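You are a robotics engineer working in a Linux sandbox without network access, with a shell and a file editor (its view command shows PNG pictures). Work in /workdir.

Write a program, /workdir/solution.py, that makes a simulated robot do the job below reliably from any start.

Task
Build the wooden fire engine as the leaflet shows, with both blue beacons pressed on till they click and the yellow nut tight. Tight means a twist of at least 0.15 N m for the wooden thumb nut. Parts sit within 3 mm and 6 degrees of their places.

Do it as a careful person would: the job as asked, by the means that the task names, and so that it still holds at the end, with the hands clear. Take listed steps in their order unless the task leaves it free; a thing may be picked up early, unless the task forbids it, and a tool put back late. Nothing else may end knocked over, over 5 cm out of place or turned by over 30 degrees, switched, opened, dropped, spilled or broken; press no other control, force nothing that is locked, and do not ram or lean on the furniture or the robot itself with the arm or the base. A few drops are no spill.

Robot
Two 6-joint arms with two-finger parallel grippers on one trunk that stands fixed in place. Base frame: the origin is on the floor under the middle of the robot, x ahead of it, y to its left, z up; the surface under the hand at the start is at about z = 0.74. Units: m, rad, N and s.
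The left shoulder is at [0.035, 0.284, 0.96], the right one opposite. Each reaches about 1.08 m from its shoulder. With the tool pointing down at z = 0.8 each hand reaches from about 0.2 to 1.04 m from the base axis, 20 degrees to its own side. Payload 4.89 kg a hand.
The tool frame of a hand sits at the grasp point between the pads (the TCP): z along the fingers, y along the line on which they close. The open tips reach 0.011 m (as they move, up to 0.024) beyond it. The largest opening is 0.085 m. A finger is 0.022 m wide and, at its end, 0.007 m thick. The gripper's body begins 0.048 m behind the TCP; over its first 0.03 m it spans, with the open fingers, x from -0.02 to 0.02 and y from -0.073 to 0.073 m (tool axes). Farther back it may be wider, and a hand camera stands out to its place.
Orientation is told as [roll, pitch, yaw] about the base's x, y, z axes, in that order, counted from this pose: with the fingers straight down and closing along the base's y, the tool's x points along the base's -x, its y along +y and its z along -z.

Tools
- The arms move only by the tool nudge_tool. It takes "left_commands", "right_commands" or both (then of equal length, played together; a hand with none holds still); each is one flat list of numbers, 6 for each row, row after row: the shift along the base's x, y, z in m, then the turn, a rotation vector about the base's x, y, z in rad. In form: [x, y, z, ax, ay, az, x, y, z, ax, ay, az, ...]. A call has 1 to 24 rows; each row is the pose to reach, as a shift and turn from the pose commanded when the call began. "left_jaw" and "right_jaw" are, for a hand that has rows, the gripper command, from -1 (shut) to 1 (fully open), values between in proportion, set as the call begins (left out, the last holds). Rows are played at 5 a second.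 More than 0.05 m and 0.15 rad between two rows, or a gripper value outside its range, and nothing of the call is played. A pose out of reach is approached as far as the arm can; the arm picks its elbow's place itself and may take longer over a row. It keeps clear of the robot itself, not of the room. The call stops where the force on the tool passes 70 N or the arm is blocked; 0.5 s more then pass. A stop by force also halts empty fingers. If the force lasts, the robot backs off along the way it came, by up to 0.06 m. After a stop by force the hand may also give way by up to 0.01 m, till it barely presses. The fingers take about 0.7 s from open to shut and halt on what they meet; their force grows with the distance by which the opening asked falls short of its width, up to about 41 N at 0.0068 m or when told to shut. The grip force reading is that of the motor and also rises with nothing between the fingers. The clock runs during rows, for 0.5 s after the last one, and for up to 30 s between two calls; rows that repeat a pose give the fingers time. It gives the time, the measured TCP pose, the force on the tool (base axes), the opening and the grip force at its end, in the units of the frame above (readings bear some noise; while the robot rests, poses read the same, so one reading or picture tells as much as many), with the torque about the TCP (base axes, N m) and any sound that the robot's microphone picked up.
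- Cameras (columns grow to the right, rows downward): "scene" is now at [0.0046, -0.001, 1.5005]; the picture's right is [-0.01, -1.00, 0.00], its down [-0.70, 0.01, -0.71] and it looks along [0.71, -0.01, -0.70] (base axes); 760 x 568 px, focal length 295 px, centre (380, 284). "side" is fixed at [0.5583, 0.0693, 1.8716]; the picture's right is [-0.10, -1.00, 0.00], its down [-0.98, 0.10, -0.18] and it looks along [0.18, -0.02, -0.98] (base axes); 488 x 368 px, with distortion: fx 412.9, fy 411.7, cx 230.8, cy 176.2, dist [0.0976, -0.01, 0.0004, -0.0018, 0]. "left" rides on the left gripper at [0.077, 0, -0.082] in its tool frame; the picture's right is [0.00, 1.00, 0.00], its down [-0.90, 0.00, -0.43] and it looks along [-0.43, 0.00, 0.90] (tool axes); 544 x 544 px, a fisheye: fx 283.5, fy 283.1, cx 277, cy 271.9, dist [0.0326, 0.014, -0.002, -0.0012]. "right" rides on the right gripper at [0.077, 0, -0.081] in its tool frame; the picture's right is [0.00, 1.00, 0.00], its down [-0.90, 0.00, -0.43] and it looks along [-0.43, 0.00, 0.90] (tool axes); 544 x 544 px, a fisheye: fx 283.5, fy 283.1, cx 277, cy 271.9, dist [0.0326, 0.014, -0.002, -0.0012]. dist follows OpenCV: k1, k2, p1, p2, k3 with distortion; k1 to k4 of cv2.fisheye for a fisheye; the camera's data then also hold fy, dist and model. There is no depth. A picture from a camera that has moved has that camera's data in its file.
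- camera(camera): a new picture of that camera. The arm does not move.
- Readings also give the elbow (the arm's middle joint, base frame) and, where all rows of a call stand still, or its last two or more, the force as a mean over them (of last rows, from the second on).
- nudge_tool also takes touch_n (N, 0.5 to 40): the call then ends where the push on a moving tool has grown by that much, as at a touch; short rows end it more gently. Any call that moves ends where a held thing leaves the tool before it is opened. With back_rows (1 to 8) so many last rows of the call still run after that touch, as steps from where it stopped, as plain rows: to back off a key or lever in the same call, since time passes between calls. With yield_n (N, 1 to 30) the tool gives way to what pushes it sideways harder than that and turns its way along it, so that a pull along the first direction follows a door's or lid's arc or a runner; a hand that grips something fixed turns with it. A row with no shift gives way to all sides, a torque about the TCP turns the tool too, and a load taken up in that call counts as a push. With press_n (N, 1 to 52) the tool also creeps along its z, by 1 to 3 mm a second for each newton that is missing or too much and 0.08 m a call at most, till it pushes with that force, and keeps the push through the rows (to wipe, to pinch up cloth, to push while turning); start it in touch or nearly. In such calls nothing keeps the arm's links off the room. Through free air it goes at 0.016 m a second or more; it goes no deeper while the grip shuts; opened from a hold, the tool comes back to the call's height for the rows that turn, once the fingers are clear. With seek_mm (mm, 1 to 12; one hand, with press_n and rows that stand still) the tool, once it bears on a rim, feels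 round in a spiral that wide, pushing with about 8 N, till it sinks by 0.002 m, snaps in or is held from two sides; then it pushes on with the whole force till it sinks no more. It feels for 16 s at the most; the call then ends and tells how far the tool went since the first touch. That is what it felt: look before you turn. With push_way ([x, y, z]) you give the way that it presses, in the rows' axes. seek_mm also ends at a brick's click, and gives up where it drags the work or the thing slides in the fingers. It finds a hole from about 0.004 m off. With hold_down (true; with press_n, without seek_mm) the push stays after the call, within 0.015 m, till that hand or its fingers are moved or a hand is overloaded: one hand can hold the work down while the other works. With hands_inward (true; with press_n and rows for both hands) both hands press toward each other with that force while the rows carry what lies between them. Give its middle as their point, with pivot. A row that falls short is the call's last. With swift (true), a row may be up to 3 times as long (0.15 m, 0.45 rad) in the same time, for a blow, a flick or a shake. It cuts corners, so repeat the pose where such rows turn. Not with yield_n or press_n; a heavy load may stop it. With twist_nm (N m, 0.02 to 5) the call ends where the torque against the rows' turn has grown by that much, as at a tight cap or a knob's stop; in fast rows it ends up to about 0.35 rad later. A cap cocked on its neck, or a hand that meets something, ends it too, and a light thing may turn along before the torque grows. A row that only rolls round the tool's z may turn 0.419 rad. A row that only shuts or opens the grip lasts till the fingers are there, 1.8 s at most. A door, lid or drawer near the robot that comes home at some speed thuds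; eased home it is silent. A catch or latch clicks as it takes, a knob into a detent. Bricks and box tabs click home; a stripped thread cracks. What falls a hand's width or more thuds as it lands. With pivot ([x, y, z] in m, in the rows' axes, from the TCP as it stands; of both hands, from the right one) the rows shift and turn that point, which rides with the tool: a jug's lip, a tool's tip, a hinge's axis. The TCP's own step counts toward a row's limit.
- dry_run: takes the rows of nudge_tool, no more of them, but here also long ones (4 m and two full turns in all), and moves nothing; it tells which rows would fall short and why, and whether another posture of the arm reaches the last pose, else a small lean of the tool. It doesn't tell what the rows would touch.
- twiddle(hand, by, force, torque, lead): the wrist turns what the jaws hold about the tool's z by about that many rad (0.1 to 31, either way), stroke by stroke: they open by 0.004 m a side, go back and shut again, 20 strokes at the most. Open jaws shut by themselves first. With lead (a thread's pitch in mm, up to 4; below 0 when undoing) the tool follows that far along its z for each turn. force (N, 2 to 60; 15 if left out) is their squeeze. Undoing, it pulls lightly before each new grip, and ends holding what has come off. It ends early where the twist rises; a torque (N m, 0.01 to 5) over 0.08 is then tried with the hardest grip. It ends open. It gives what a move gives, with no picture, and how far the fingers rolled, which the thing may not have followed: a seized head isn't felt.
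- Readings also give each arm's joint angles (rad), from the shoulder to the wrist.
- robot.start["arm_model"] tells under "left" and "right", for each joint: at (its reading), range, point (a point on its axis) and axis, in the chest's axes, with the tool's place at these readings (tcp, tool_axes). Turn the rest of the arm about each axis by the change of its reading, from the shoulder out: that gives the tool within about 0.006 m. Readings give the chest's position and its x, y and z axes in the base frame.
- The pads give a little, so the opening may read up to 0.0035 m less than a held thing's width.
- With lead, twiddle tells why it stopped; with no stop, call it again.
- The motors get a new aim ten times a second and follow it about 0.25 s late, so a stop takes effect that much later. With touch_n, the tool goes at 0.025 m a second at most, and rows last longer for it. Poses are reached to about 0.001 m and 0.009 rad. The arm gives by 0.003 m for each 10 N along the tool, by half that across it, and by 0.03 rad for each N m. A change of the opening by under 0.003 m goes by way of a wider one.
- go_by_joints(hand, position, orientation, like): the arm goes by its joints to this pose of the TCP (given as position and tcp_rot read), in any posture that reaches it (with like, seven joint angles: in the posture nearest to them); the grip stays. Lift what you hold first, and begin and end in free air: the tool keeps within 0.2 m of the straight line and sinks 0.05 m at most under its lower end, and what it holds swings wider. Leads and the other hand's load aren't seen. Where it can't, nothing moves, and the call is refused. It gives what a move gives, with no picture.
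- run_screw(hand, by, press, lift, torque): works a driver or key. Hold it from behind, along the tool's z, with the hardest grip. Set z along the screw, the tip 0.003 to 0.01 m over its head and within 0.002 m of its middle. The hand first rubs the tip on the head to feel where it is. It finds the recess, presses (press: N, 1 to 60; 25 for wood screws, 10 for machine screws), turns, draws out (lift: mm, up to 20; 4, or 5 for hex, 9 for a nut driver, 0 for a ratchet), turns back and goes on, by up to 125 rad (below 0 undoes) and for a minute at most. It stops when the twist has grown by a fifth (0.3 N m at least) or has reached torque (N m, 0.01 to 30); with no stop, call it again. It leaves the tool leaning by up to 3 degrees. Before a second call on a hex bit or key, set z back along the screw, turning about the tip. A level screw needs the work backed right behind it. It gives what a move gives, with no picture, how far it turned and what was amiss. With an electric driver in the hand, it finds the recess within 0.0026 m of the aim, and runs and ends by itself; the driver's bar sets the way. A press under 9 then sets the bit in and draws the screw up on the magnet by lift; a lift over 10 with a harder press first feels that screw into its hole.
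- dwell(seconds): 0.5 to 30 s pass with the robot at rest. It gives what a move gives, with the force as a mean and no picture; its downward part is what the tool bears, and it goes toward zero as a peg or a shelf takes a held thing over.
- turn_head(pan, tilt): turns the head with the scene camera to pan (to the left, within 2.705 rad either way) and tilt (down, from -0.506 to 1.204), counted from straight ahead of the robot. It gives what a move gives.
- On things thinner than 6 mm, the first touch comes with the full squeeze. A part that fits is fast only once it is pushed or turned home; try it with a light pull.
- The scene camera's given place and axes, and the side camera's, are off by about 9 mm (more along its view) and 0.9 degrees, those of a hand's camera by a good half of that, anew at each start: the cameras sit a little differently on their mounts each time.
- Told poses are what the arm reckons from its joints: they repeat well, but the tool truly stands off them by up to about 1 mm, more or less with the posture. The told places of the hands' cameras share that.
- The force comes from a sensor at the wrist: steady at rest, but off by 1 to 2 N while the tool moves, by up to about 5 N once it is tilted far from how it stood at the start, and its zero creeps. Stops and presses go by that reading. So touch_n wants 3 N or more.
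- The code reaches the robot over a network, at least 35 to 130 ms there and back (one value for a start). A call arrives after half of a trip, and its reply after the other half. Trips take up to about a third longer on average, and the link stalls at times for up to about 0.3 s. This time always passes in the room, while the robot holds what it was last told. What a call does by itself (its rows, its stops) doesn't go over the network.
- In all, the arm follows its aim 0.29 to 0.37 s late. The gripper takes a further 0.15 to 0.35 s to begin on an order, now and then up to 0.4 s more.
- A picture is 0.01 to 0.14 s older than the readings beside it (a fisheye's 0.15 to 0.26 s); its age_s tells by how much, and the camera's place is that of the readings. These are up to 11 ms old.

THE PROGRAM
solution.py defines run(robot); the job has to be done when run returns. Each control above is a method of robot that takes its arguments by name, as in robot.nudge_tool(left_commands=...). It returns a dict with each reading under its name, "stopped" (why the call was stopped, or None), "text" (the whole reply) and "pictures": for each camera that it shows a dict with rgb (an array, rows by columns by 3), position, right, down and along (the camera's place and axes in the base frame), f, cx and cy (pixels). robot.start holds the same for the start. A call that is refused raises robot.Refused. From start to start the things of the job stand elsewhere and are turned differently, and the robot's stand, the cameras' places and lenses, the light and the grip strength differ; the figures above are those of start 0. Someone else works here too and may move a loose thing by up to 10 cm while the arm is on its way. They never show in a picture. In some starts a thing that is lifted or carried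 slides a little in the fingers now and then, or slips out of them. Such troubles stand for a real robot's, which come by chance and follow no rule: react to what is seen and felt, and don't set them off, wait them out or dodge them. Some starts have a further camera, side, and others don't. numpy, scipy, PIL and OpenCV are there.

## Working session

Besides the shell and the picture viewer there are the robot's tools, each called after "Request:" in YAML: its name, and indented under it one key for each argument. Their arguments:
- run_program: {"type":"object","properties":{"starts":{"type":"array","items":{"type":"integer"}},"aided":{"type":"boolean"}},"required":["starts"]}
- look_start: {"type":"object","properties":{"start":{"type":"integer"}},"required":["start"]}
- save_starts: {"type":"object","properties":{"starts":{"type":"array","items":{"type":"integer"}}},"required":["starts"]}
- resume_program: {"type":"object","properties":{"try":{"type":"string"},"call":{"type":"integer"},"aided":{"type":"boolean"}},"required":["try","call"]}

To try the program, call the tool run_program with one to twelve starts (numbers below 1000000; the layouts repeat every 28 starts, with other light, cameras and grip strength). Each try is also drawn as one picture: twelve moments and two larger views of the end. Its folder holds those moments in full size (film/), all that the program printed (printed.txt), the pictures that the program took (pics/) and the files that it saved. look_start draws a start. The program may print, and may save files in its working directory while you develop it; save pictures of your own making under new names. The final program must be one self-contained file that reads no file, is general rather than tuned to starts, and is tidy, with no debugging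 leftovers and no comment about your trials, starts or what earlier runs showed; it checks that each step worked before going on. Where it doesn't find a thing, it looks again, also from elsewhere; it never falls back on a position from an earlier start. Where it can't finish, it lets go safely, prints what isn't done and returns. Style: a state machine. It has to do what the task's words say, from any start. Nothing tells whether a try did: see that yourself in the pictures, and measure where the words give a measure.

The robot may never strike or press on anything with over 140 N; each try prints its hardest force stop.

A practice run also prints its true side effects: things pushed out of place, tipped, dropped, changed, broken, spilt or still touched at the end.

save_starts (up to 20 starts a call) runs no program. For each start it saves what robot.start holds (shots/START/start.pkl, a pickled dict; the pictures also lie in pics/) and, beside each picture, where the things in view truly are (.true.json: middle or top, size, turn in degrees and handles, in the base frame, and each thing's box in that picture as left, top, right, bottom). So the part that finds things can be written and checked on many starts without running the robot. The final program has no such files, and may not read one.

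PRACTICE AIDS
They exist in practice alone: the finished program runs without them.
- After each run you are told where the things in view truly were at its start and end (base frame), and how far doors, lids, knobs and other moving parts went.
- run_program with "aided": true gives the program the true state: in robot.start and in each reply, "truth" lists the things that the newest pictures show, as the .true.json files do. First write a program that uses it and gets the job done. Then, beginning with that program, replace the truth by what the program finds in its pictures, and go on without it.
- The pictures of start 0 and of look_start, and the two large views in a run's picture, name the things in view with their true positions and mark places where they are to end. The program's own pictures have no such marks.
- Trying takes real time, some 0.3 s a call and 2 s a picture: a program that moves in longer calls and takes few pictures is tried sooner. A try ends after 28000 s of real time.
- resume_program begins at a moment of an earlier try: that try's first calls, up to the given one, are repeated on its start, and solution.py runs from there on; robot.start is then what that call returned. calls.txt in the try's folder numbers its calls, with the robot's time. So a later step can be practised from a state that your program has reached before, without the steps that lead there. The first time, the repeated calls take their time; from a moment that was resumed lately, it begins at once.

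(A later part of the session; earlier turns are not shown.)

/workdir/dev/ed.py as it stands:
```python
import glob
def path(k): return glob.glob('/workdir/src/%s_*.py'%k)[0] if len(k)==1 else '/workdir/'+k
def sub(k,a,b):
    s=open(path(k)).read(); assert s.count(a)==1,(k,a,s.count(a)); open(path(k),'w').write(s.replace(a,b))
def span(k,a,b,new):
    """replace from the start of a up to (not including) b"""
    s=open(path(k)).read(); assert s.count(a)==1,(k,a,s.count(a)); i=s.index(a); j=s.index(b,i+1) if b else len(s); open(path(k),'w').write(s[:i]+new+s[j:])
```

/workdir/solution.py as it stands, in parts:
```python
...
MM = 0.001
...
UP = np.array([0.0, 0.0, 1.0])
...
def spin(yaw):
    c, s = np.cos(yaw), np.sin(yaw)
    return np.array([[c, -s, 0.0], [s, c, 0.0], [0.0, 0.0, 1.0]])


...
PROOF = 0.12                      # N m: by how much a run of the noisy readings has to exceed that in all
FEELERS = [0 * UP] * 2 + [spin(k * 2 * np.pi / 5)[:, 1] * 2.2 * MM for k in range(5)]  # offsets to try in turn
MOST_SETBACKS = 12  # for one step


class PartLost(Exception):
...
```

```bash
cd /workdir && cat src/c_search.py
```

```text
# ------------------------------------------------------------------------------------------- finding things

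WORK_AREA = np.array([[0.48, -0.78], [1.30, 0.78]])


def level_grid(area, cell, z):
    x, y = np.meshgrid(np.arange(*area[:, 0], cell), np.arange(*area[:, 1], cell), indexing="ij")
    return np.stack([x, y, np.full_like(x, z)], -1)


@functools.lru_cache(maxsize=20)
def colour_maps(view):
    """For each of COLOURS, how well each pixel fits it. The table serves as the grey card."""
    rgb = smoothed(view)
    floor = level_grid(np.array([[0.62, -0.5], [1.02, 0.5]]), 0.01, TABLE).reshape(-1, 3)
    floor = floor[view.covers(view.project(floor))]
    floor = floor[~view.blockers([], 3 * MM).hide(floor, view.camera.p)]
    floor = floor[np.argsort(np.linalg.norm(floor - view.camera.p, axis=1))[:1500]]
    card = sample(rgb, view.project(floor)[None])[0] if len(floor) > 50 else rgb[100:300:8, 100:450:8].reshape(-1, 3)
    tint = np.median((card + 1) / (card.mean(1, keepdims=True) + 1), 0)
    r, g, b = cv2.split(np.log(rgb / tint + 10))
    light = rgb.mean(2) / (np.percentile(card.mean(1), 60) + 1)
    warm, golden = r - g, g - b
    red = ramp(warm - golden, 0.12, 0.3) * ramp(warm, 0.1, 0.2)
    yellow = ramp(golden - warm, 0.25, 0.4)
    wood = ramp(golden, 0.08, 0.16) * (1 - red) * (1 - yellow)
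    blue = ramp(-warm - golden, 0.18, 0.35)
    plain = (1 - red) * (1 - ramp(golden, 0.1, 0.2))
    maps = (red, wood, yellow, blue, plain * (1 - blue) * ramp(light, 0.6, 1.1),
            plain * (1 - blue) * ramp(light, 0.2, 0.4), plain * ramp(light, 0.85, 0.55))
    return [(255 * m).astype(np.uint8) for m in maps]


def nearest_views(views, thing, count=4):
    """The views that show the thing best."""
    probes = thing.pose(thing.shape.edges[::15, :3])

    def merit(view):
        shown = view.covers(view.project(probes)) & ~view.blockers([]).hide(probes, view.camera.p)
        return shown.mean() / np.linalg.norm(view.camera.p - thing.middle)
    return sorted(views, key=merit, reverse=True)[:count]


def plainly_shown(view, thing, others):
    """Whether the view is near enough and open enough to tell if the thing is there."""
    if np.linalg.norm(view.camera.p - thing.middle) > 0.36:
        return False
    whole = len(thing.shape.outline(thing.pose.inverse()(view.camera.p))[0])
    return len(view.trace(thing, view.blockers(others, 3 * MM)).points) > min(0.6 * whole, 200)


def agreement(views, thing, others):
    """The shares of the thing's edges and of its colours that the pictures bear out."""
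    edges, colours = [np.zeros(10)], [np.full(2, 0.5)]
    shape, pose = thing.shape, thing.pose
    points, normals = pose(shape.skin[:, :3]), shape.skin[:, 3:6] @ pose.R.T
    paints = shape.skin[:, 6].astype(int)
    paints[paints == COLOURS.index("white")] = COLOURS.index("grey")  # as it looks in the shade
    for view in views:
        blockers, eye = view.blockers(others), view.camera.p
        trace = view.trace(thing, blockers)
        if len(trace.points):
            offsets, merits = view.edge_peaks(trace, 2.5)
            found = (ramp(merits, 0.1, 0.5) * np.exp(-0.5 * (offsets / 1.1) ** 2)).max(1)
            edges.append(found[(crowding(trace) > 0.5) | (np.arange(len(found)) % 4 == 0)])
        pixels = view.project(points)
        shown = view.covers(pixels) & ((unit(eye - points) * normals).sum(1) > 0.3)
        shown[shown] = ~Solids.join([blockers, thing.solids.grown(-0.3 * MM)]).hide(points[shown], eye)
        for paint in np.unique(paints[shown]):
            colours.append(sample(colour_maps(view)[paint], pixels[None, shown & (paints == paint)])[0] / 255)
    return np.concatenate(edges).mean(), np.concatenate(colours).mean()


def rate(views, thing, others):
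    """How sure it is, from 0 to 1, that the thing is where it is believed to be."""
    edges, colours = agreement(views, thing, others)
    return edges * ramp(colours, 0.2, 0.85)


def open_pixels(view, things):
    """A mask of the pixels that show neither the gripper nor any of the things."""
    rows, columns = view.rgb.shape[:2]
    mask = view.covers(np.stack(np.meshgrid(np.arange(columns), np.arange(rows)), -1)).astype(np.uint8)
    solids = Solids.join([view.fingers.grown(3 * MM), solids_of(things).grown(2 * MM)])
    lattice = np.array(list(itertools.product((-1, 0, 1), repeat=3)))
    for centre, axes, half in zip(solids.centre, solids.axes, solids.half):
        cuts = np.ceil(half / 0.03).astype(int)
        for piece in itertools.product(*(np.arange(1 - n, n, 2) for n in cuts)):
            pixels = view.project(centre + (lattice + piece) * half / cuts @ axes.T)
            cv2.fillConvexPoly(mask, cv2.convexHull(pixels.round().astype(np.int32)), 0)
    return mask


class Plan:
    """Maps of level planes over the table, merged from several views. What lies at a plane's height comes out
    sharp in its map; all else is smeared."""

    def __init__(self, views, known, area=WORK_AREA, cell=2 * MM):
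        self.views, self.area, self.cell = views, area, cell
        self.masks = [open_pixels(view, known) for view in views]
        self.levels = {}

    def level(self, height):
        """The edge field and the colour maps at a height over the table."""
        key = int(round(height / 0.005))
        if key not in self.levels:
            grid = level_grid(self.area, self.cell, TABLE + key * 0.005)
            merged = np.zeros(grid.shape[:2] + (2 + len(COLOURS),), np.float32)
            total = np.full(grid.shape[:2], 0.03, np.float32)
            for view, mask in zip(self.views, self.masks):
                eye = view.camera.p
                low, high = ((eye[:2] + [[-0.42], [0.42]] - self.area[0]) / self.cell).astype(int).clip(0)
                part = np.s_[low[0]:high[0], low[1]:high[1]]
                if min(grid[part].shape[:2]) < 4:
                    continue
                pixels = view.project(grid[part]).astype(np.float32)
                steep = unit(eye - grid[part])[..., 2].astype(np.float32)
                weight = cv2.erode(sample(mask, pixels), None) * ramp(steep, 0.5, 1.0) ** 2
                edges = edge_field(sample(smoothed(view), pixels), 0.6)
                colours = [sample(m, pixels) / np.float32(255) for m in colour_maps(view)]
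                merged[part] += weight[..., None] * np.dstack([edges, *colours])
                total[part] += weight
            merged *= 127 / total[..., None]
            self.levels[key] = merged.round().astype(np.int8)
        return np.split(self.levels[key] / np.float32(127), [2], 2)

    def candidates(self, shape, rest, count):
        """The likeliest poses of a shape that lies on the table in a given way, from its outline seen from above."""
        points, tangents, _ = shape.outline(rest.inverse()(UP * 0.6))
        points, tangents = rest(points), tangents @ rest.R.T
        layers, left = [], np.ones(len(points), bool)
        while left.mean() > 0.3:
            height = np.quantile(points[left, 2], 0.5, method="lower")
            layers.append((left & (np.abs(points[:, 2] - height) < 0.012), *self.level(height)))
            left = left & ~layers[-1][0]
        skin = shape.skin[shape.skin[:, 3:6] @ rest.R[2] > 0.3]
        paints = np.bincount(skin[:, 6].astype(int), minlength=len(COLOURS))
        colour = cv2.GaussianBlur(layers[0][2][..., paints > 0.4 * paints.max()].max(2), (0, 0),
                                  0.7 * rest(skin[:, :3])[:, :2].std(0).mean() / self.cell)
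        radius = np.linalg.norm(points[:, :2], axis=1).max()
        reach = int(radius / self.cell) + 2
        turns = shape.turns if rest is UPRIGHT else 1
        period = 2 * np.pi / max(turns, 1)
        yaws = np.linspace(0, period, int(period * radius / (2 * self.cell)) + 1 if turns else 1, endpoint=False)
        best, best_yaw = np.zeros_like(colour), np.zeros_like(colour)
        for yaw in yaws:
            cells = ((points @ spin(yaw).T)[:, :2] / self.cell).round().astype(int) + reach
            ways, score = doubled((tangents @ spin(yaw).T)[:, :2] * (1, -1)) / np.sum(~left), 0
            for layer, edges, _ in layers:
                kernel = np.zeros((2 * reach + 1, 2 * reach + 1, 2), np.float32)
                np.add.at(kernel, tuple(cells[layer].T), ways[layer])
                score += sum(cv2.filter2D(edges[..., k].copy(), -1, kernel[..., k].copy()) for k in (0, 1))
            best_yaw[score > best] = yaw
            best = np.maximum(best, score)
        best *= ramp(colour, 0.1, 0.5)
        poses = []
        while len(poses) < count and best.max() > 0.04:
            i, j = np.unravel_index(best.argmax(), best.shape)
            poses.append(Pose([*(self.area[0] + np.array([i, j]) * self.cell), TABLE], spin(best_yaw[i, j])) @ rest)
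            cv2.circle(best, (int(j), int(i)), int(max(0.012, radius / 3 - 0.02) / self.cell), 0, -1)
        return poses


def about_turn(thing):
    """The thing's pose after half a turn on the spot."""
    return thing.pose.swung(np.pi, thing.middle)


def depth(thing, other):
    """How deep the thing reaches into the other."""
    return -other.solids.gap(np.vstack([thing.pose(thing.shape.skin[:, :3]), thing.solids.centre]), 0)


def overlap(one, two):
    return max(depth(one, two), depth(two, one)) > 2.5 * MM


def find_large(plan, shape, tries):
    """A large thing, to within a centimetre or so even where the views aren't calibrated yet."""
    best = (0.2, None)
    for pose in plan.candidates(shape, UPRIGHT, tries):
        for trial in (Thing(shape, pose), Thing(shape, about_turn(Thing(shape, pose)))):
            fits = [slide([view], trial, [], 0.026, 0.002) for view in nearest_views(plan.views, trial, 2)]
            score = np.mean([score for score, _ in fits])
            if score > best[0]:
                best = (score, Thing(shape, fits[0][1]))
    find_large.score = best[0]  # DEV
    return best[1]


SURE = 0.42  # the least rating at which a thing counts as found


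def find_parts(views, wanted, known, area=WORK_AREA, fallen=False):
    """As many of the wanted shapes as the views show beside the known things."""
    plan = Plan(views, known, area)
    trials = []
    for shape in dict.fromkeys(wanted):
        for rest in [UPRIGHT] + side_rests(shape) * fallen:
            for pose in plan.candidates(shape, rest, 4 + wanted.count(shape)):
                one_way = shape.turns == 1 or rest is not UPRIGHT
                for start in (pose, about_turn(Thing(shape, pose)))[:1 + one_way]:
                    thing = Thing(shape, start)
                    near = nearest_views(views, thing)
                    fit(near, thing, known)
                    trials.append((rate(near, thing, known), thing))
    found, wanted = [], list(wanted)
    for rating, thing in sorted(trials, key=lambda trial: -trial[0]):
        thing.rating = rating  # DEV
        if rating > SURE and thing.shape in wanted and not any(overlap(thing, other) for other in known + found):
            wanted.remove(thing.shape)
            found.append(thing)
    find_parts.trials = trials  # DEV
    return found


def sight_load(view, shape, held):
    """The pose of a held part in the tool frame. It may have slid down and tipped between the pads since held."""
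    closing, before = view.tool.R[:, 1], view.tool @ held
    level = unit(np.cross(closing, UP))
    axes = np.c_[level, closing, np.cross(level, closing)]
    guesses = [(0, 0, (0.3, 0.3, 0.05), 0.08, 0)]  # drop, tip, how freely the fit shifts and tips it further, doubt
    guesses += [(drop, 0, (0.1, 0.3, 1), 0.3, 0.03) for drop in (-2, 2, 4, 6, 8, 11, 14)]
    guesses += [(drop, tip, (0.5, 0.3, 1), 1, 0.16) for drop in (1, 4) for tip in (-6, -3, 3, 6)]
    pads, trials = view.tool(0.01 * UP), []
    for drop, tip, shift, turn, doubt in guesses:
        part = Thing(shape, before.swung(np.radians(tip), pads, closing).raised(-drop * MM))
        fit([view], part, [], stiffness(shift, (0.03, turn, 0.03), axes), (4, 3, 2.5) if tip else (3, 2.5))
        aside, _, sunk = (pads - (part.pose @ before.inverse())(pads)) @ axes / MM
        doubt += max(0.005 * sunk, -0.035 * sunk) + 0.04 * aside ** 2
        trials.append((agreement([view], part, [])[0] - doubt, view.tool.inverse() @ part.pose))
    log("  in hand", np.round([t[0] for t in trials], 2), held.step_to(max(trials, key=lambda t: t[0])[1]) * 1000)  # DEV
    return max(trials, key=lambda trial: trial[0])[1]


def window_means(image, pixels, radii):
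    """The image's means over squares round the pixels."""
    table = cv2.integral(image.astype(np.float32), sdepth=cv2.CV_64F)
    (u0, v0), (u1, v1) = (np.clip(pixels + s * radii[:, None] + (s > 0), 0, image.shape[::-1]).astype(int).T
                          for s in (-1, 1))
    return (table[v1, u1] - table[v0, u1] - table[v1, u0] + table[v0, u0]) / np.maximum((u1 - u0) * (v1 - v0), 1)


def strange_edges(view, known):
    """The view's edge field without the edges of the gripper and of the known things."""
    mask = open_pixels(view, [thing for thing in known if thing.shape in (LEAFLET, CARTON)])
    for thing in known:
        for pixel in view.trace(thing, view.blockers([t for t in known if t is not thing])).pixels:
            cv2.circle(mask, pixel.round().astype(int).tolist(), 3, 0, -1)
    return view_edges(view) * mask[..., None]


def suspects(fields, shape, known, area, count):
    """The points round which most views show both strange edges and the shape's colours."""
    radius, core = np.linalg.norm(shape.size) / 2, np.median(shape.size) / 2
    points = np.stack([level_grid(area, 0.008, TABLE + z) for z in np.arange(0.008, 0.16, 0.008)], 2).reshape(-1, 3)
    room = Space(known).tree.query(points, distance_upper_bound=radius + 0.01)[0]
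    points = points[np.isfinite(room) | (points[:, 2] < TABLE + radius)]
    paints = np.bincount(shape.skin[:, 6].astype(int)) / len(shape.skin)
    score, total = np.zeros(len(points)), np.full(len(points), 0.3)
    for view, field in fields.items():
        pixels, distance = view.project(points), np.linalg.norm(points - view.camera.p, axis=1)
        shown = view.covers(pixels) & (distance < 0.45)
        blockers = view.blockers(known, 0)
        for some in np.array_split(np.flatnonzero(shown), 1 + shown.sum() // 1000):
            shown[some] = ~blockers.hide(points[some], view.camera.p)
        pixels, scale = pixels[shown], view.focal[0] / distance[shown]
        edges = window_means(np.linalg.norm(field, axis=2) > 0.4, pixels, scale * radius) * scale * radius
        colour = sum(np.minimum(window_means(colour_maps(view)[k], pixels, scale * core) / 255, share)
                     for k, share in enumerate(paints) if share)
        score[shown] += scale ** 2 * np.log(1 + 20 * colour * np.tanh(edges / 4))
        total[shown] += scale ** 2
    score /= total
    found = []
    while len(found) < count and score.max() > 1.8:
        found.append(points[score.argmax()])
        log("  suspect", found[-1] * 1000, "%.2f" % score.max())  # DEV
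        score[np.abs(points - found[-1]).max(1) < max(0.02, 0.5 * radius)] = 0
    return found


def attitudes(shape):
    """Turns of the shape, one of which is close to any way in which it may lie."""
    step = min(0.02 / np.linalg.norm(shape.size), 0.4)

    def circle(share):
        return np.linspace(0, 2 * np.pi, int(2 * np.pi * share / step) + 1, endpoint=False)

    most = np.radians(120 if shape in (BEACON, FIGURE) else 90)  # the others have the same outline upside down
    rolls = circle(1 / shape.turns) / shape.turns if shape.turns else [0]
    return [spin(yaw) @ rotation([0, tilt, 0]) @ spin(roll) for tilt in np.linspace(0, most, int(most / step) + 2)
            for yaw in circle(np.sin(tilt)) for roll in rolls]


def poses_near(point, fields, shape, count):
    """The poses with their middles near the point whose outlines fall best on the edge fields."""
    span = np.arange(-16, 17, 4) * MM
    shifts = np.array(list(itertools.product(span, span, 1.5 * span)))
    reach, turns = 14, attitudes(shape)
    poses = [Pose(point - R @ UP * shape.size[2] / 2, R) for R in turns]
    scores = np.zeros((len(poses), len(shifts)), np.float32)
    for view, field in fields.items():
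        coarse = np.pad(cv2.GaussianBlur(field, (0, 0), 2)[::2, ::2], ((reach, reach), (reach, reach), (0, 0)))
        windows = np.lib.stride_tricks.sliding_window_view(coarse, (2 * reach + 1,) * 2, (0, 1))
        u, v = np.clip((view.project(point + shifts) - view.project(point)) / 2, -reach, reach).round().astype(int).T
        for score, pose in zip(scores, poses):
            trace = view.trace(Thing(shape, pose), Solids())
            some = slice(None, None, 1 + len(trace.points) // 80)
            column, row = (trace.pixels[some] / 2).round().astype(int).T
            sums = np.tensordot(doubled(trace.normals[some]).astype(np.float32), windows[row, column], 2)
            score += sums[v + reach, u + reach] / (len(row) + 10)
    return [poses[k].shifted(shifts[scores[k].argmax()]) for k in np.argsort(-scores.max(1))[:count]]


def find_stray(views, shape, known, area):
    """A part that may lean on other things or lie on top of them, or None."""
    fields = {view: strange_edges(view, known) for view in views}
    best = (SURE + 0.1, None)
    for point in suspects(fields, shape, known, area, 6):
        near = nearest_views(views, Thing(shape, Pose(point)))
        for pose in poses_near(point, {view: fields[view] for view in near}, shape, 16):
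            thing = Thing(shape, pose, propped=True)
            fit(near, thing, known, ANYHOW, (8, 6, 4, 2.5))
            rating = rate(near, thing, known)
            if rating > best[0] and all(depth(thing, other) < 4.5 * MM for other in known):  # it may hang on a dowel
                best = (rating, thing)
        log("  stray", shape.name, "%.2f" % best[0])  # DEV
        if best[0] > 0.75:
            break
    return best[1]


def upside_down(views, thing, others):
    """Whether the print on the thing stands on its head."""
    evidence, total = 0, 1
    for view, marks in itertools.product(views, thing.shape.marks):
        points = thing.pose(np.vstack([marks, marks * (1, 1, -1) + UP * thing.shape.size[2]]))
        sight, pixels = view.camera.p - points.mean((0, 1)), view.project(points)
        weight = (unit(points.mean((0, 1)) - thing.middle) @ sight / (sight @ sight)) ** 3
        hidden = view.blockers(others).hide(points.reshape(-1, 3), view.camera.p)
        if weight > 0 and view.covers(pixels).all() and not hidden.any():
            evidence += weight * np.log(sample(smoothed(view), pixels)[..., 1].mean(1) + 10) @ (-1, 1, 1, -1)
            total += weight
    upside_down.evidence = evidence / total, total  # DEV
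    return evidence / total > 0.04
```

```bash
cd /workdir && python - <<'E'
import sys; sys.path.insert(0,'dev')
from ed import *
sub('g','''FEELERS = [0 * UP] * 2 + [spin(k * 2 * np.pi / 5)[:, 1] * 2.2 * MM for k in range(5)]  # offsets to try in turn
MOST_SETBACKS = 12  # for one step
''','''MOST_SETBACKS = 12                # for one step
FEELERS = [0 * UP] * 2 + [spin(k * 2 * np.pi / 5)[:, 1] * 2.2 * MM for k in range(5)]  # offsets to try in turn
''')
E
./mk final; wc -l solution.py; awk 'length>120{print FILENAME": "FNR": "length}' solution.py; grep -nE 'DEV|\blog\(|BRIEF|report_|keep\(|open\(|pickle|truth' solution.py | grep -v 'np.log'; python -m pyflakes solution.py 2>&1 | head; python - <<'E'
import ast,builtins,re
s=open('/workdir/solution.py').read(); t=ast.parse(s)
names={n.id for n in ast.walk(t) if isinstance(n,ast.Name) and isinstance(n.ctx,ast.Load)}
stored={n.id for n in ast.walk(t) if isinstance(n,ast.Name) and not isinstance(n.ctx,ast.Load)}|{n.name for n in ast.walk(t) if isinstance(n,(ast.FunctionDef,ast.ClassDef,ast.ExceptHandler))}|{a.arg for a in ast.walk(t) if isinstance(a,ast.arg)}|{(a.asname or a.name) for a in ast.walk(t) if isinstance(a,ast.alias)}
print('undefined',names-stored-set(dir(builtins)))
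attrs={n.attr for n in ast.walk(t) if isinstance(n,ast.Attribute)}
print('unused',[x for x in stored if x and x not in names and x not in attrs])
print([ (m.start(), s[:m.start()].count('\n')) for m in re.finditer(r'\n{4,}',s)])
for m in re.finditer(r'\n# -----',s): print(repr(s[m.start()-3:m.start()+3]), end=' ')
E
```

```text
2319 solution.py
python3.13: No module named pyflakes
undefined set()
unused ['choose', 'survey', '__matmul__', 'carry', 'release', 'recover', '_', 'search', 'inspect', 'finish', 'screw', 'approach', 'press', 'align', 'check', '__init__', '__call__']
[]
'}\n\n\n# ' ')\n\n\n# ' 'g\n\n\n# ' ')\n\n\n# ' ')\n\n\n# ' '.04\n# ' ']\n\n\n# ' 't\n\n\n# ' 'g\n\n\n# ' ')\n\n\n# ' 
```

```bash
cd /workdir && printf '\n\n' >> src/c_search.py && ./mk final && grep -n -B3 -- '-- the arms' solution.py && cp solution.py old/final_0545.py
```

```text
1153-    return evidence / total > 0.04
1154-
1155-
1156:# ------------------------------------------------------------------------------------------------ the arms
```

Request:
run_program:
  starts: [233,235,236,238,242,243,244,246,248,250]

```text
start 233: the program ran to its end; ended at 1070 s after 425 calls; force stops 0; side effects: none; picture: runs/036_start233/film.png
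truly, at the start (base frame, m): fire engine chassis middle [0.865, 0.08, 0.808], turned -90.0 degrees; cab block middle [0.921, 0.405, 0.753], turned 171.0 degrees; cab wall middle [0.971, 0.275, 0.759], turned 123.0 degrees; cab roof middle [0.805, 0.417, 0.745], turned 76.0 degrees; firefighter figure middle [0.801, 0.339, 0.77], turned 171.0 degrees; firefighter figure middle [0.97, 0.155, 0.77], turned -125.0 degrees; water tank block middle [0.751, 0.162, 0.758], turned 170.0 degrees; locker block middle [0.804, -0.153, 0.758], turned -125.0 degrees; deck board middle [0.94, -0.29, 0.745], turned 158.0 degrees; ladder rest middle [0.897, 0.484, 0.747], turned -27.0 degrees; turntable ring middle [0.706, 0.052, 0.747], turned -4.0 degrees; toy ladder middle [0.953, -0.024, 0.746], turned -78.0 degrees; hose reel middle [0.706, -0.118, 0.753], turned -70.0 degrees; blue beacon middle [0.805, 0.266, 0.75], turned 34.0 degrees; blue beacon middle [0.719, 0.422, 0.75], turned 53.0 degrees; wooden thumb nut middle [0.719, 0.315, 0.748], turned 75.0 degrees
truly, at the end (base frame, m): fire engine chassis middle [0.865, 0.077, 0.808], turned -90.0 degrees; cab block middle [0.866, 0.184, 0.789], turned -90.0 degrees; cab wall middle [0.866, 0.165, 0.821], turned 90.0 degrees; cab roof middle [0.866, 0.176, 0.845], turned -90.0 degrees; firefighter figure middle [0.866, 0.2, 0.806], turned 172.0 degrees; firefighter figure middle [0.97, 0.155, 0.77], turned -125.0 degrees; water tank block middle [0.866, 0.102, 0.794], turned -90.0 degrees; locker block middle [0.866, 0.034, 0.794], turned -90.0 degrees; deck board middle [0.809, 0.083, 0.745], turned -90.0 degrees; ladder rest middle [0.897, 0.484, 0.747], turned -27.0 degrees; turntable ring middle [0.706, 0.052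, 0.747], turned -4.0 degrees; toy ladder middle [0.953, -0.024, 0.746], turned -78.0 degrees; hose reel middle [0.706, -0.118, 0.753], turned -70.0 degrees; blue beacon middle [0.85, 0.165, 0.862], turned 52.0 degrees; blue beacon middle [0.882, 0.165, 0.862], turned 53.0 degrees; wooden thumb nut middle [0.719, 0.315, 0.748], turned 75.0 degrees
step 9: the deck board slipped out of the fingers
step 9: the deck board isn't on its seat
step 9: no hand gets at the deck board
step 9: no hand gets at the deck board
step 9: no hand gets at the deck board
step 9: no hand gets at the deck board
step 9: no hand gets at the deck board
step 9: no hand gets at the deck board
step 9: no hand gets at the deck board
step 9: no hand gets at the deck board
step 9: no hand gets at the deck board
step 9: no hand gets at the deck board
step 9: no hand gets at the deck board
Not in place: deck board, ladder rest, turntable ring, ladder, nut, hose reel, firefighter

start 235: the program ran to its end; ended at 1812 s after 758 calls; force stops 0; side effects: none; picture: runs/036_start235/film.png
truly, at the start (base frame, m): fire engine chassis middle [0.888, -0.131, 0.808], turned -100.0 degrees; cab block middle [0.775, 0.166, 0.753], turned 170.0 degrees; cab wall middle [0.707, 0.263, 0.759], turned -85.0 degrees; cab roof middle [0.959, 0.218, 0.745], turned 170.0 degrees; firefighter figure middle [0.947, 0.386, 0.77], turned 149.0 degrees; firefighter figure middle [0.783, -0.212, 0.77], turned -122.0 degrees; water tank block middle [0.718, -0.41, 0.758], turned 109.0 degrees; locker block middle [0.832, -0.561, 0.758], turned -23.0 degrees; deck board middle [0.921, -0.404, 0.745], turned -66.0 degrees; ladder rest middle [0.648, 0.13, 0.747], turned 150.0 degrees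; turntable ring middle [0.848, -0.065, 0.747], turned -100.0 degrees; toy ladder middle [0.657, -0.089, 0.746], turned -158.0 degrees; hose reel middle [0.743, -0.291, 0.753], turned 130.0 degrees; blue beacon middle [0.977, 0.017, 0.75], turned -115.0 degrees; blue beacon middle [0.71, 0.048, 0.75], turned 27.0 degrees; wooden thumb nut middle [0.88, 0.086, 0.748], turned -59.0 degrees
truly, at the end (base frame, m): fire engine chassis middle [0.889, -0.123, 0.808], turned -100.0 degrees; cab block middle [0.906, -0.017, 0.789], turned -100.0 degrees; cab wall middle [0.903, -0.037, 0.821], turned -99.0 degrees; cab roof middle [0.905, -0.026, 0.845], turned -100.0 degrees; firefighter figure middle [0.909, -0.002, 0.806], turned 156.0 degrees; firefighter figure middle [0.866, -0.256, 0.792], turned -176.0 degrees; water tank block middle [0.893, -0.098, 0.794], turned 81.0 degrees; locker block middle [0.882, -0.165, 0.794], turned 81.0 degrees; deck board middle [0.888, -0.132, 0.817], turned -99.0 degrees; ladder rest middle [0.896, -0.08, 0.829], turned 80.0 degrees; turntable ring middle [0.879, -0.184, 0.829], turned -77.0 degrees; toy ladder middle [0.887, -0.132, 0.842], turned 80.0 degrees; hose reel middle [0.872, -0.221, 0.789], turned 135.0 degrees; blue beacon middle [0.887, -0.034, 0.862], turned -34.0 degrees; blue beacon middle [0.919, -0.039, 0.862], turned 32.0 degrees; wooden thumb nut middle [0.879, -0.184, 0.856], turned -62.0 degrees
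step 6: CARRY failed: Refused('row 1 steps farther than a row can; nothing moved')
The fire engine is built.

start 236: the program ran to its end; ended at 1638 s after 745 calls; force stops 0; side effects: none; picture: runs/036_start236/film.png
truly, at the start (base frame, m): fire engine chassis middle [0.865, -0.02, 0.808], turned -90.0 degrees; cab block middle [0.731, 0.151, 0.753], turned 133.0 degrees; cab wall middle [0.672, 0.271, 0.759], turned -46.0 degrees; cab roof middle [0.927, 0.203, 0.745], turned 44.0 degrees; firefighter figure middle [1.055, 0.299, 0.77], turned -29.0 degrees; firefighter figure middle [0.873, -0.387, 0.77], turned -142.0 degrees; water tank block middle [0.742, -0.41, 0.758], turned 76.0 degrees; locker block middle [0.719, -0.175, 0.758], turned -56.0 degrees; deck board middle [1.077, -0.342, 0.745], turned 49.0 degrees; ladder rest middle [0.821, 0.325, 0.747], turned 99.0 degrees; turntable ring middle [0.851, -0.2, 0.747], turned -87.0 degrees; toy ladder middle [0.75, -0.022, 0.746], turned 34.0 degrees; hose reel middle [0.798, -0.121, 0.753], turned 69.0 degrees; blue beacon middle [0.668, 0.076, 0.75], turned 122.0 degrees; blue beacon middle [0.634, 0.379, 0.75], turned -156.0 degrees; wooden thumb nut middle [0.988, -0.005, 0.748], turned -155.0 degrees
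truly, at the end (base frame, m): fire engine chassis middle [0.866, -0.013, 0.808], turned -90.0 degrees; cab block middle [0.866, 0.095, 0.789], turned -90.0 degrees; cab wall middle [0.866, 0.075, 0.821], turned -90.0 degrees; cab roof middle [0.865, 0.086, 0.845], turned -90.0 degrees; firefighter figure middle [0.866, 0.11, 0.806], turned -59.0 degrees; firefighter figure middle [0.866, -0.147, 0.792], turned -142.0 degrees; water tank block middle [0.866, 0.012, 0.794], turned 90.0 degrees; locker block middle [0.866, -0.056, 0.794], turned -90.0 degrees; deck board middle [0.866, -0.022, 0.817], turned 91.0 degrees; ladder rest middle [0.866, 0.03, 0.829], turned 92.0 degrees; turntable ring middle [0.866, -0.074, 0.829], turned -66.0 degrees; toy ladder middle [0.866, -0.022, 0.842], turned -90.0 degrees; hose reel middle [0.866, -0.112, 0.789], turned 129.0 degrees; blue beacon middle [0.849, 0.074, 0.862], turned 120.0 degrees; blue beacon middle [0.881, 0.074, 0.862], turned -157.0 degrees; wooden thumb nut middle [0.866, -0.075, 0.856], turned -170.0 degrees
step 1: no proper hold on the cab block
step 13: the nut isn't where it was
step 13: APPROACH failed: Refused('row 1 steps farther than a row can; nothing moved')
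The fire engine is built.

start 238: the program ran to its end; ended at 1789 s after 771 calls; force stops 0; side effects: none; picture: runs/036_start238/film.png
truly, at the start (base frame, m): fire engine chassis middle [0.872, -0.139, 0.808], turned -99.0 degrees; cab block middle [0.954, 0.091, 0.753], turned 69.0 degrees; cab wall middle [1.03, 0.217, 0.759], turned -8.0 degrees; cab roof middle [0.894, 0.267, 0.745], turned 68.0 degrees; firefighter figure middle [0.786, 0.251, 0.77], turned -130.0 degrees; firefighter figure middle [0.713, -0.033, 0.77], turned -180.0 degrees; water tank block middle [0.711, -0.26, 0.758], turned 6.0 degrees; locker block middle [0.87, -0.459, 0.758], turned -28.0 degrees; deck board middle [1.015, -0.367, 0.745], turned -149.0 degrees; ladder rest middle [0.831, -0.307, 0.747], turned -67.0 degrees; turntable ring middle [1.003, -0.044, 0.747], turned 4.0 degrees; toy ladder middle [0.847, 0.111, 0.746], turned 87.0 degrees; hose reel middle [0.701, -0.44, 0.753], turned 111.0 degrees; blue beacon middle [0.731, -0.191, 0.75], turned 45.0 degrees; blue beacon middle [0.75, 0.047, 0.75], turned 90.0 degrees; wooden thumb nut middle [0.886, 0.389, 0.748], turned -82.0 degrees
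truly, at the end (base frame, m): fire engine chassis middle [0.873, -0.134, 0.808], turned -99.0 degrees; cab block middle [0.89, -0.027, 0.789], turned -99.0 degrees; cab wall middle [0.886, -0.047, 0.821], turned -99.0 degrees; cab roof middle [0.889, -0.037, 0.845], turned -99.0 degrees; firefighter figure middle [0.892, -0.012, 0.806], turned -124.0 degrees; firefighter figure middle [0.851, -0.266, 0.792], turned 171.0 degrees; water tank block middle [0.877, -0.109, 0.794], turned -99.0 degrees; locker block middle [0.866, -0.177, 0.794], turned 81.0 degrees; deck board middle [0.871, -0.143, 0.817], turned -99.0 degrees; ladder rest middle [0.88, -0.091, 0.829], turned -99.0 degrees; turntable ring middle [0.864, -0.194, 0.829], turned 24.0 degrees; toy ladder middle [0.871, -0.143, 0.842], turned 81.0 degrees; hose reel middle [0.857, -0.232, 0.789], turned 116.0 degrees; blue beacon middle [0.871, -0.045, 0.862], turned 66.0 degrees; blue beacon middle [0.902, -0.05, 0.862], turned 97.0 degrees; wooden thumb nut middle [0.863, -0.194, 0.856], turned -59.0 degrees
step 10: the ladder rest isn't where it was
The fire engine is built.

start 242: the program ran to its end; ended at 1579 s after 713 calls; force stops 0; side effects: none; picture: runs/036_start242/film.png
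truly, at the start (base frame, m): fire engine chassis middle [0.894, -0.106, 0.808], turned -95.0 degrees; cab block middle [0.727, 0.327, 0.753], turned -103.0 degrees; cab wall middle [0.671, 0.104, 0.759], turned 88.0 degrees; cab roof middle [0.867, 0.12, 0.745], turned 111.0 degrees; firefighter figure middle [0.81, -0.071, 0.77], turned 99.0 degrees; firefighter figure middle [0.624, -0.004, 0.77], turned -148.0 degrees; water tank block middle [0.821, -0.506, 0.758], turned 166.0 degrees; locker block middle [0.97, -0.182, 0.758], turned 68.0 degrees; deck board middle [0.708, -0.277, 0.745], turned -100.0 degrees; ladder rest middle [0.773, 0.228, 0.747], turned -28.0 degrees; turntable ring middle [0.88, -0.322, 0.747], turned 35.0 degrees; toy ladder middle [0.711, -0.117, 0.746], turned 130.0 degrees; hose reel middle [1.003, -0.41, 0.753], turned -162.0 degrees; blue beacon middle [0.647, 0.227, 0.75], turned 158.0 degrees; blue beacon middle [0.968, 0.238, 0.75], turned -46.0 degrees; wooden thumb nut middle [0.916, 0.227, 0.748], turned 128.0 degrees
truly, at the end (base frame, m): fire engine chassis middle [0.896, -0.106, 0.808], turned -94.0 degrees; cab block middle [0.904, 0.001, 0.789], turned -94.0 degrees; cab wall middle [0.903, -0.019, 0.821], turned 86.0 degrees; cab roof middle [0.904, -0.008, 0.845], turned -94.0 degrees; firefighter figure middle [0.905, 0.016, 0.806], turned 95.0 degrees; firefighter figure middle [0.886, -0.241, 0.792], turned -107.0 degrees; water tank block middle [0.898, -0.081, 0.794], turned 86.0 degrees; locker block middle [0.894, -0.15, 0.794], turned 86.0 degrees; deck board middle [0.896, -0.115, 0.817], turned -94.0 degrees; ladder rest middle [0.9, -0.063, 0.829], turned -94.0 degrees; turntable ring middle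 [0.892, -0.168, 0.829], turned 33.0 degrees; toy ladder middle [0.896, -0.115, 0.842], turned 86.0 degrees; hose reel middle [0.89, -0.205, 0.789], turned -118.0 degrees; blue beacon middle [0.918, -0.02, 0.862], turned 138.0 degrees; blue beacon middle [0.887, -0.017, 0.862], turned -51.0 degrees; wooden thumb nut middle [0.892, -0.167, 0.856], turned 65.0 degrees
The fire engine is built.

start 243: the program ran to its end; ended at 1658 s after 724 calls; force stops 0; side effects: none; picture: runs/036_start243/film.png
truly, at the start (base frame, m): fire engine chassis middle [0.865, -0.12, 0.808], turned -90.0 degrees; cab block middle [0.676, 0.059, 0.753], turned -102.0 degrees; cab wall middle [0.96, 0.297, 0.759], turned 118.0 degrees; cab roof middle [0.853, 0.24, 0.745], turned 174.0 degrees; firefighter figure middle [1.009, -0.1, 0.77], turned -156.0 degrees; firefighter figure middle [0.629, -0.208, 0.77], turned -137.0 degrees; water tank block middle [0.971, -0.279, 0.758], turned -114.0 degrees; locker block middle [0.726, -0.416, 0.758], turned 17.0 degrees; deck board middle [0.935, -0.451, 0.745], turned -101.0 degrees; ladder rest middle [0.838, 0.169, 0.747], turned -92.0 degrees; turntable ring middle [0.674, -0.284, 0.747], turned -10.0 degrees; toy ladder middle [0.777, -0.05, 0.746], turned 176.0 degrees; hose reel middle [0.742, -0.256, 0.753], turned -109.0 degrees; blue beacon middle [0.793, -0.138, 0.75], turned -45.0 degrees; blue beacon middle [0.835, 0.364, 0.75], turned 59.0 degrees; wooden thumb nut middle [0.796, 0.031, 0.748], turned 1.0 degrees
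truly, at the end (base frame, m): fire engine chassis middle [0.869, -0.115, 0.808], turned -88.0 degrees; cab block middle [0.866, -0.007, 0.789], turned -88.0 degrees; cab wall middle [0.865, -0.028, 0.821], turned 93.0 degrees; cab roof middle [0.866, -0.017, 0.845], turned -88.0 degrees; firefighter figure middle [0.875, -0.249, 0.792], turned 101.0 degrees; firefighter figure middle [0.865, 0.009, 0.806], turned -135.0 degrees; water tank block middle [0.869, -0.09, 0.794], turned -88.0 degrees; locker block middle [0.872, -0.158, 0.794], turned 92.0 degrees; deck board middle [0.87, -0.124, 0.817], turned -87.0 degrees; ladder rest middle [0.868, -0.072, 0.829], turned -88.0 degrees; turntable ring middle [0.873, -0.177, 0.829], turned -8.0 degrees; toy ladder middle [0.87, -0.124, 0.842], turned -88.0 degrees; hose reel middle [0.874, -0.214, 0.789], turned -111.0 degrees; blue beacon middle [0.882, -0.027, 0.862], turned -25.0 degrees; blue beacon middle [0.85, -0.028, 0.862], turned 74.0 degrees; wooden thumb nut middle [0.872, -0.176, 0.856], turned -65.0 degrees
step 4: the cab roof slipped out of the fingers
The fire engine is built.

start 244: the program ran to its end; ended at 1621 s after 719 calls; force stops 0; side effects: none; picture: runs/036_start244/film.png
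truly, at the start (base frame, m): fire engine chassis middle [0.865, -0.12, 0.808], turned -90.0 degrees; cab block middle [0.718, 0.149, 0.753], turned -15.0 degrees; cab wall middle [1.054, 0.154, 0.759], turned 32.0 degrees; cab roof middle [0.823, 0.142, 0.745], turned 178.0 degrees; firefighter figure middle [0.927, -0.082, 0.77], turned -139.0 degrees; firefighter figure middle [0.737, 0.047, 0.77], turned 129.0 degrees; water tank block middle [0.958, -0.161, 0.758], turned -104.0 degrees; locker block middle [0.723, -0.398, 0.758], turned 151.0 degrees; deck board middle [0.886, -0.485, 0.745], turned 78.0 degrees; ladder rest middle [0.93, 0.124, 0.747], turned -122.0 degrees; turntable ring middle [0.943, -0.283, 0.747], turned 74.0 degrees; toy ladder middle [0.703, -0.112, 0.746], turned 14.0 degrees; hose reel middle [0.722, -0.534, 0.753], turned -3.0 degrees; blue beacon middle [0.77, 0.227, 0.75], turned 158.0 degrees; blue beacon middle [0.791, -0.044, 0.75], turned -101.0 degrees; wooden thumb nut middle [0.696, 0.25, 0.748], turned -69.0 degrees
truly, at the end (base frame, m): fire engine chassis middle [0.866, -0.125, 0.808], turned -90.0 degrees; cab block middle [0.865, -0.017, 0.789], turned -90.0 degrees; cab wall middle [0.866, -0.037, 0.821], turned 90.0 degrees; cab roof middle [0.866, -0.027, 0.845], turned -90.0 degrees; firefighter figure middle [0.867, -0.259, 0.792], turned 130.0 degrees; firefighter figure middle [0.864, -0.001, 0.806], turned 130.0 degrees; water tank block middle [0.866, -0.1, 0.794], turned -90.0 degrees; locker block middle [0.867, -0.169, 0.794], turned 91.0 degrees; deck board middle [0.867, -0.134, 0.817], turned 90.0 degrees; ladder rest middle [0.866, -0.083, 0.829], turned 91.0 degrees; turntable ring middle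 [0.867, -0.187, 0.829], turned 44.0 degrees; toy ladder middle [0.867, -0.135, 0.842], turned 90.0 degrees; hose reel middle [0.867, -0.224, 0.789], turned -3.0 degrees; blue beacon middle [0.849, -0.038, 0.862], turned 126.0 degrees; blue beacon middle [0.881, -0.037, 0.862], turned -85.0 degrees; wooden thumb nut middle [0.866, -0.186, 0.856], turned -114.0 degrees
step 6: the beacon isn't where it was
The fire engine is built.

start 246: the program ran to its end; ended at 1683 s after 716 calls; force stops 0; side effects: none; picture: runs/036_start246/film.png
truly, at the start (base frame, m): fire engine chassis middle [0.865, 0.03, 0.808], turned -90.0 degrees; cab block middle [0.969, 0.115, 0.753], turned -41.0 degrees; cab wall middle [0.779, 0.018, 0.759], turned 134.0 degrees; cab roof middle [0.766, 0.187, 0.745], turned -66.0 degrees; firefighter figure middle [0.958, 0.218, 0.77], turned -38.0 degrees; firefighter figure middle [0.658, -0.076, 0.77], turned 74.0 degrees; water tank block middle [0.868, -0.412, 0.758], turned -13.0 degrees; locker block middle [0.749, -0.301, 0.758], turned 62.0 degrees; deck board middle [0.939, -0.274, 0.745], turned 177.0 degrees; ladder rest middle [0.783, -0.063, 0.747], turned 9.0 degrees; turntable ring middle [0.856, -0.172, 0.747], turned 148.0 degrees; toy ladder middle [0.692, -0.209, 0.746], turned -4.0 degrees; hose reel middle [0.693, -0.022, 0.753], turned -12.0 degrees; blue beacon middle [0.809, 0.382, 0.75], turned -159.0 degrees; blue beacon middle [0.871, 0.366, 0.75], turned -45.0 degrees; wooden thumb nut middle [1.002, 0.389, 0.748], turned 159.0 degrees
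truly, at the end (base frame, m): fire engine chassis middle [0.867, 0.029, 0.808], turned -89.0 degrees; cab block middle [0.865, 0.137, 0.789], turned -89.0 degrees; cab wall middle [0.865, 0.116, 0.821], turned 91.0 degrees; cab roof middle [0.865, 0.127, 0.845], turned -89.0 degrees; firefighter figure middle [0.869, -0.106, 0.792], turned -38.0 degrees; firefighter figure middle [0.865, 0.152, 0.806], turned 75.0 degrees; water tank block middle [0.866, 0.054, 0.794], turned -89.0 degrees; locker block middle [0.868, -0.014, 0.794], turned 91.0 degrees; deck board middle [0.867, 0.02, 0.817], turned -89.0 degrees; ladder rest middle [0.867, 0.071, 0.829], turned -89.0 degrees; turntable ring middle [0.869, -0.033, 0.829], turned 159.0 degrees; toy ladder middle [0.868, 0.019, 0.842], turned -89.0 degrees; hose reel middle [0.869, -0.07, 0.789], turned -20.0 degrees; blue beacon middle [0.882, 0.117, 0.862], turned -157.0 degrees; blue beacon middle [0.85, 0.116, 0.862], turned -42.0 degrees; wooden thumb nut middle [0.868, -0.032, 0.856], turned -171.0 degrees
step 1: no proper hold on the cab block
The fire engine is built.

start 248: the program ran to its end; ended at 1564 s after 712 calls; force stops 0; side effects: none; picture: runs/036_start248/film.png
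truly, at the start (base frame, m): fire engine chassis middle [0.84, -0.055, 0.808], turned -88.0 degrees; cab block middle [0.745, -0.113, 0.753], turned -19.0 degrees; cab wall middle [0.728, 0.09, 0.759], turned 15.0 degrees; cab roof middle [0.925, 0.32, 0.745], turned -3.0 degrees; firefighter figure middle [0.666, 0.124, 0.77], turned 47.0 degrees; firefighter figure middle [0.971, 0.054, 0.77], turned -112.0 degrees; water tank block middle [0.927, -0.289, 0.758], turned 28.0 degrees; locker block middle [0.834, -0.433, 0.758], turned -22.0 degrees; deck board middle [0.752, -0.214, 0.745], turned 170.0 degrees; ladder rest middle [0.842, 0.443, 0.747], turned 77.0 degrees; turntable ring middle [0.633, -0.033, 0.747], turned 170.0 degrees; toy ladder middle [0.688, -0.309, 0.746], turned 177.0 degrees; hose reel middle [1.024, -0.429, 0.753], turned 169.0 degrees; blue beacon middle [0.77, 0.163, 0.75], turned 20.0 degrees; blue beacon middle [0.848, 0.288, 0.75], turned -127.0 degrees; wooden thumb nut middle [0.859, 0.136, 0.748], turned -98.0 degrees
truly, at the end (base frame, m): fire engine chassis middle [0.839, -0.052, 0.808], turned -88.0 degrees; cab block middle [0.836, 0.056, 0.789], turned -88.0 degrees; cab wall middle [0.837, 0.035, 0.821], turned 92.0 degrees; cab roof middle [0.837, 0.047, 0.845], turned -89.0 degrees; firefighter figure middle [0.836, 0.072, 0.806], turned 49.0 degrees; firefighter figure middle [0.843, -0.186, 0.792], turned -140.0 degrees; water tank block middle [0.839, -0.027, 0.794], turned 91.0 degrees; locker block middle [0.841, -0.096, 0.794], turned -88.0 degrees; deck board middle [0.84, -0.061, 0.817], turned 92.0 degrees; ladder rest middle [0.838, -0.01, 0.829], turned 92.0 degrees; turntable ring middle [0.841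, -0.113, 0.829], turned 170.0 degrees; toy ladder middle [0.84, -0.061, 0.842], turned 92.0 degrees; hose reel middle [0.842, -0.151, 0.789], turned -129.0 degrees; blue beacon middle [0.853, 0.036, 0.862], turned 24.0 degrees; blue beacon middle [0.821, 0.035, 0.862], turned -155.0 degrees; wooden thumb nut middle [0.841, -0.113, 0.856], turned -51.0 degrees
step 7: the water tank slipped out of the fingers
The fire engine is built.

start 250: the program ran to its end; ended at 1720 s after 737 calls; force stops 0; side effects: none; picture: runs/036_start250/film.png
truly, at the start (base frame, m): fire engine chassis middle [0.865, 0.03, 0.808], turned -90.0 degrees; cab block middle [0.672, 0.134, 0.753], turned -165.0 degrees; cab wall middle [0.928, 0.456, 0.759], turned -74.0 degrees; cab roof middle [0.98, 0.341, 0.745], turned -17.0 degrees; firefighter figure middle [0.759, 0.447, 0.77], turned -151.0 degrees; firefighter figure middle [0.952, 0.043, 0.77], turned 158.0 degrees; water tank block middle [0.996, -0.268, 0.758], turned -123.0 degrees; locker block middle [0.768, -0.417, 0.758], turned 30.0 degrees; deck board middle [0.726, -0.076, 0.745], turned -13.0 degrees; ladder rest middle [0.707, 0.355, 0.747], turned 61.0 degrees; turntable ring middle [0.706, -0.22, 0.747], turned 167.0 degrees; toy ladder middle [0.778, 0.198, 0.746], turned 90.0 degrees; hose reel middle [0.729, 0.029, 0.753], turned -171.0 degrees; blue beacon middle [0.915, 0.263, 0.75], turned -26.0 degrees; blue beacon middle [0.699, 0.234, 0.75], turned 153.0 degrees; wooden thumb nut middle [0.936, 0.184, 0.748], turned -54.0 degrees
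truly, at the end (base frame, m): fire engine chassis middle [0.865, 0.031, 0.808], turned -90.0 degrees; cab block middle [0.865, 0.138, 0.789], turned -90.0 degrees; cab wall middle [0.865, 0.119, 0.821], turned -90.0 degrees; cab roof middle [0.865, 0.129, 0.845], turned -90.0 degrees; firefighter figure middle [0.864, 0.155, 0.806], turned -151.0 degrees; firefighter figure middle [0.865, -0.103, 0.792], turned 82.0 degrees; water tank block middle [0.865, 0.056, 0.794], turned -90.0 degrees; locker block middle [0.865, -0.013, 0.794], turned 90.0 degrees; deck board middle [0.865, 0.022, 0.817], turned 90.0 degrees; ladder rest middle [0.865, 0.073, 0.829], turned 90.0 degrees; turntable ring middle [0.866, -0.03, 0.829], turned 173.0 degrees; toy ladder middle [0.865, 0.022, 0.842], turned 90.0 degrees; hose reel middle [0.865, -0.068, 0.789], turned 82.0 degrees; blue beacon middle [0.849, 0.119, 0.862], turned -27.0 degrees; blue beacon middle [0.881, 0.119, 0.862], turned 155.0 degrees; wooden thumb nut middle [0.865, -0.03, 0.856], turned -4.0 degrees
step 14: the hose reel slipped out of the fingers
The fire engine is built.
```

```bash
cd /workdir; ls runs/036_start233 runs/036_start233/pics | tail -8; grep -n -i -B3 -A1 'refus' runs/036_start23[56]/calls.txt | cut -c1-330; sed -n 50,66p runs/036_start246/calls.txt | cut -c1-300
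```

```text
467_left.json
467_left.png
469_left.json
469_left.png
471_left.json
471_left.png
473_left.json
473_left.png
50 147.9 s nudge_tool
51 149.7 s nudge_tool
52 152.6 s nudge_tool
53 155.2 s nudge_tool
54 157.4 s nudge_tool
55 163.3 s nudge_tool
56 168.9 s nudge_tool
57 174.5 s nudge_tool
58 176.7 s nudge_tool
59 176.8 s camera
60 181.5 s nudge_tool
61 181.6 s camera
62 186.2 s nudge_tool
63 186.4 s camera
64 192.0 s nudge_tool
65 192.2 s camera
66 204.1 s nudge_tool
```

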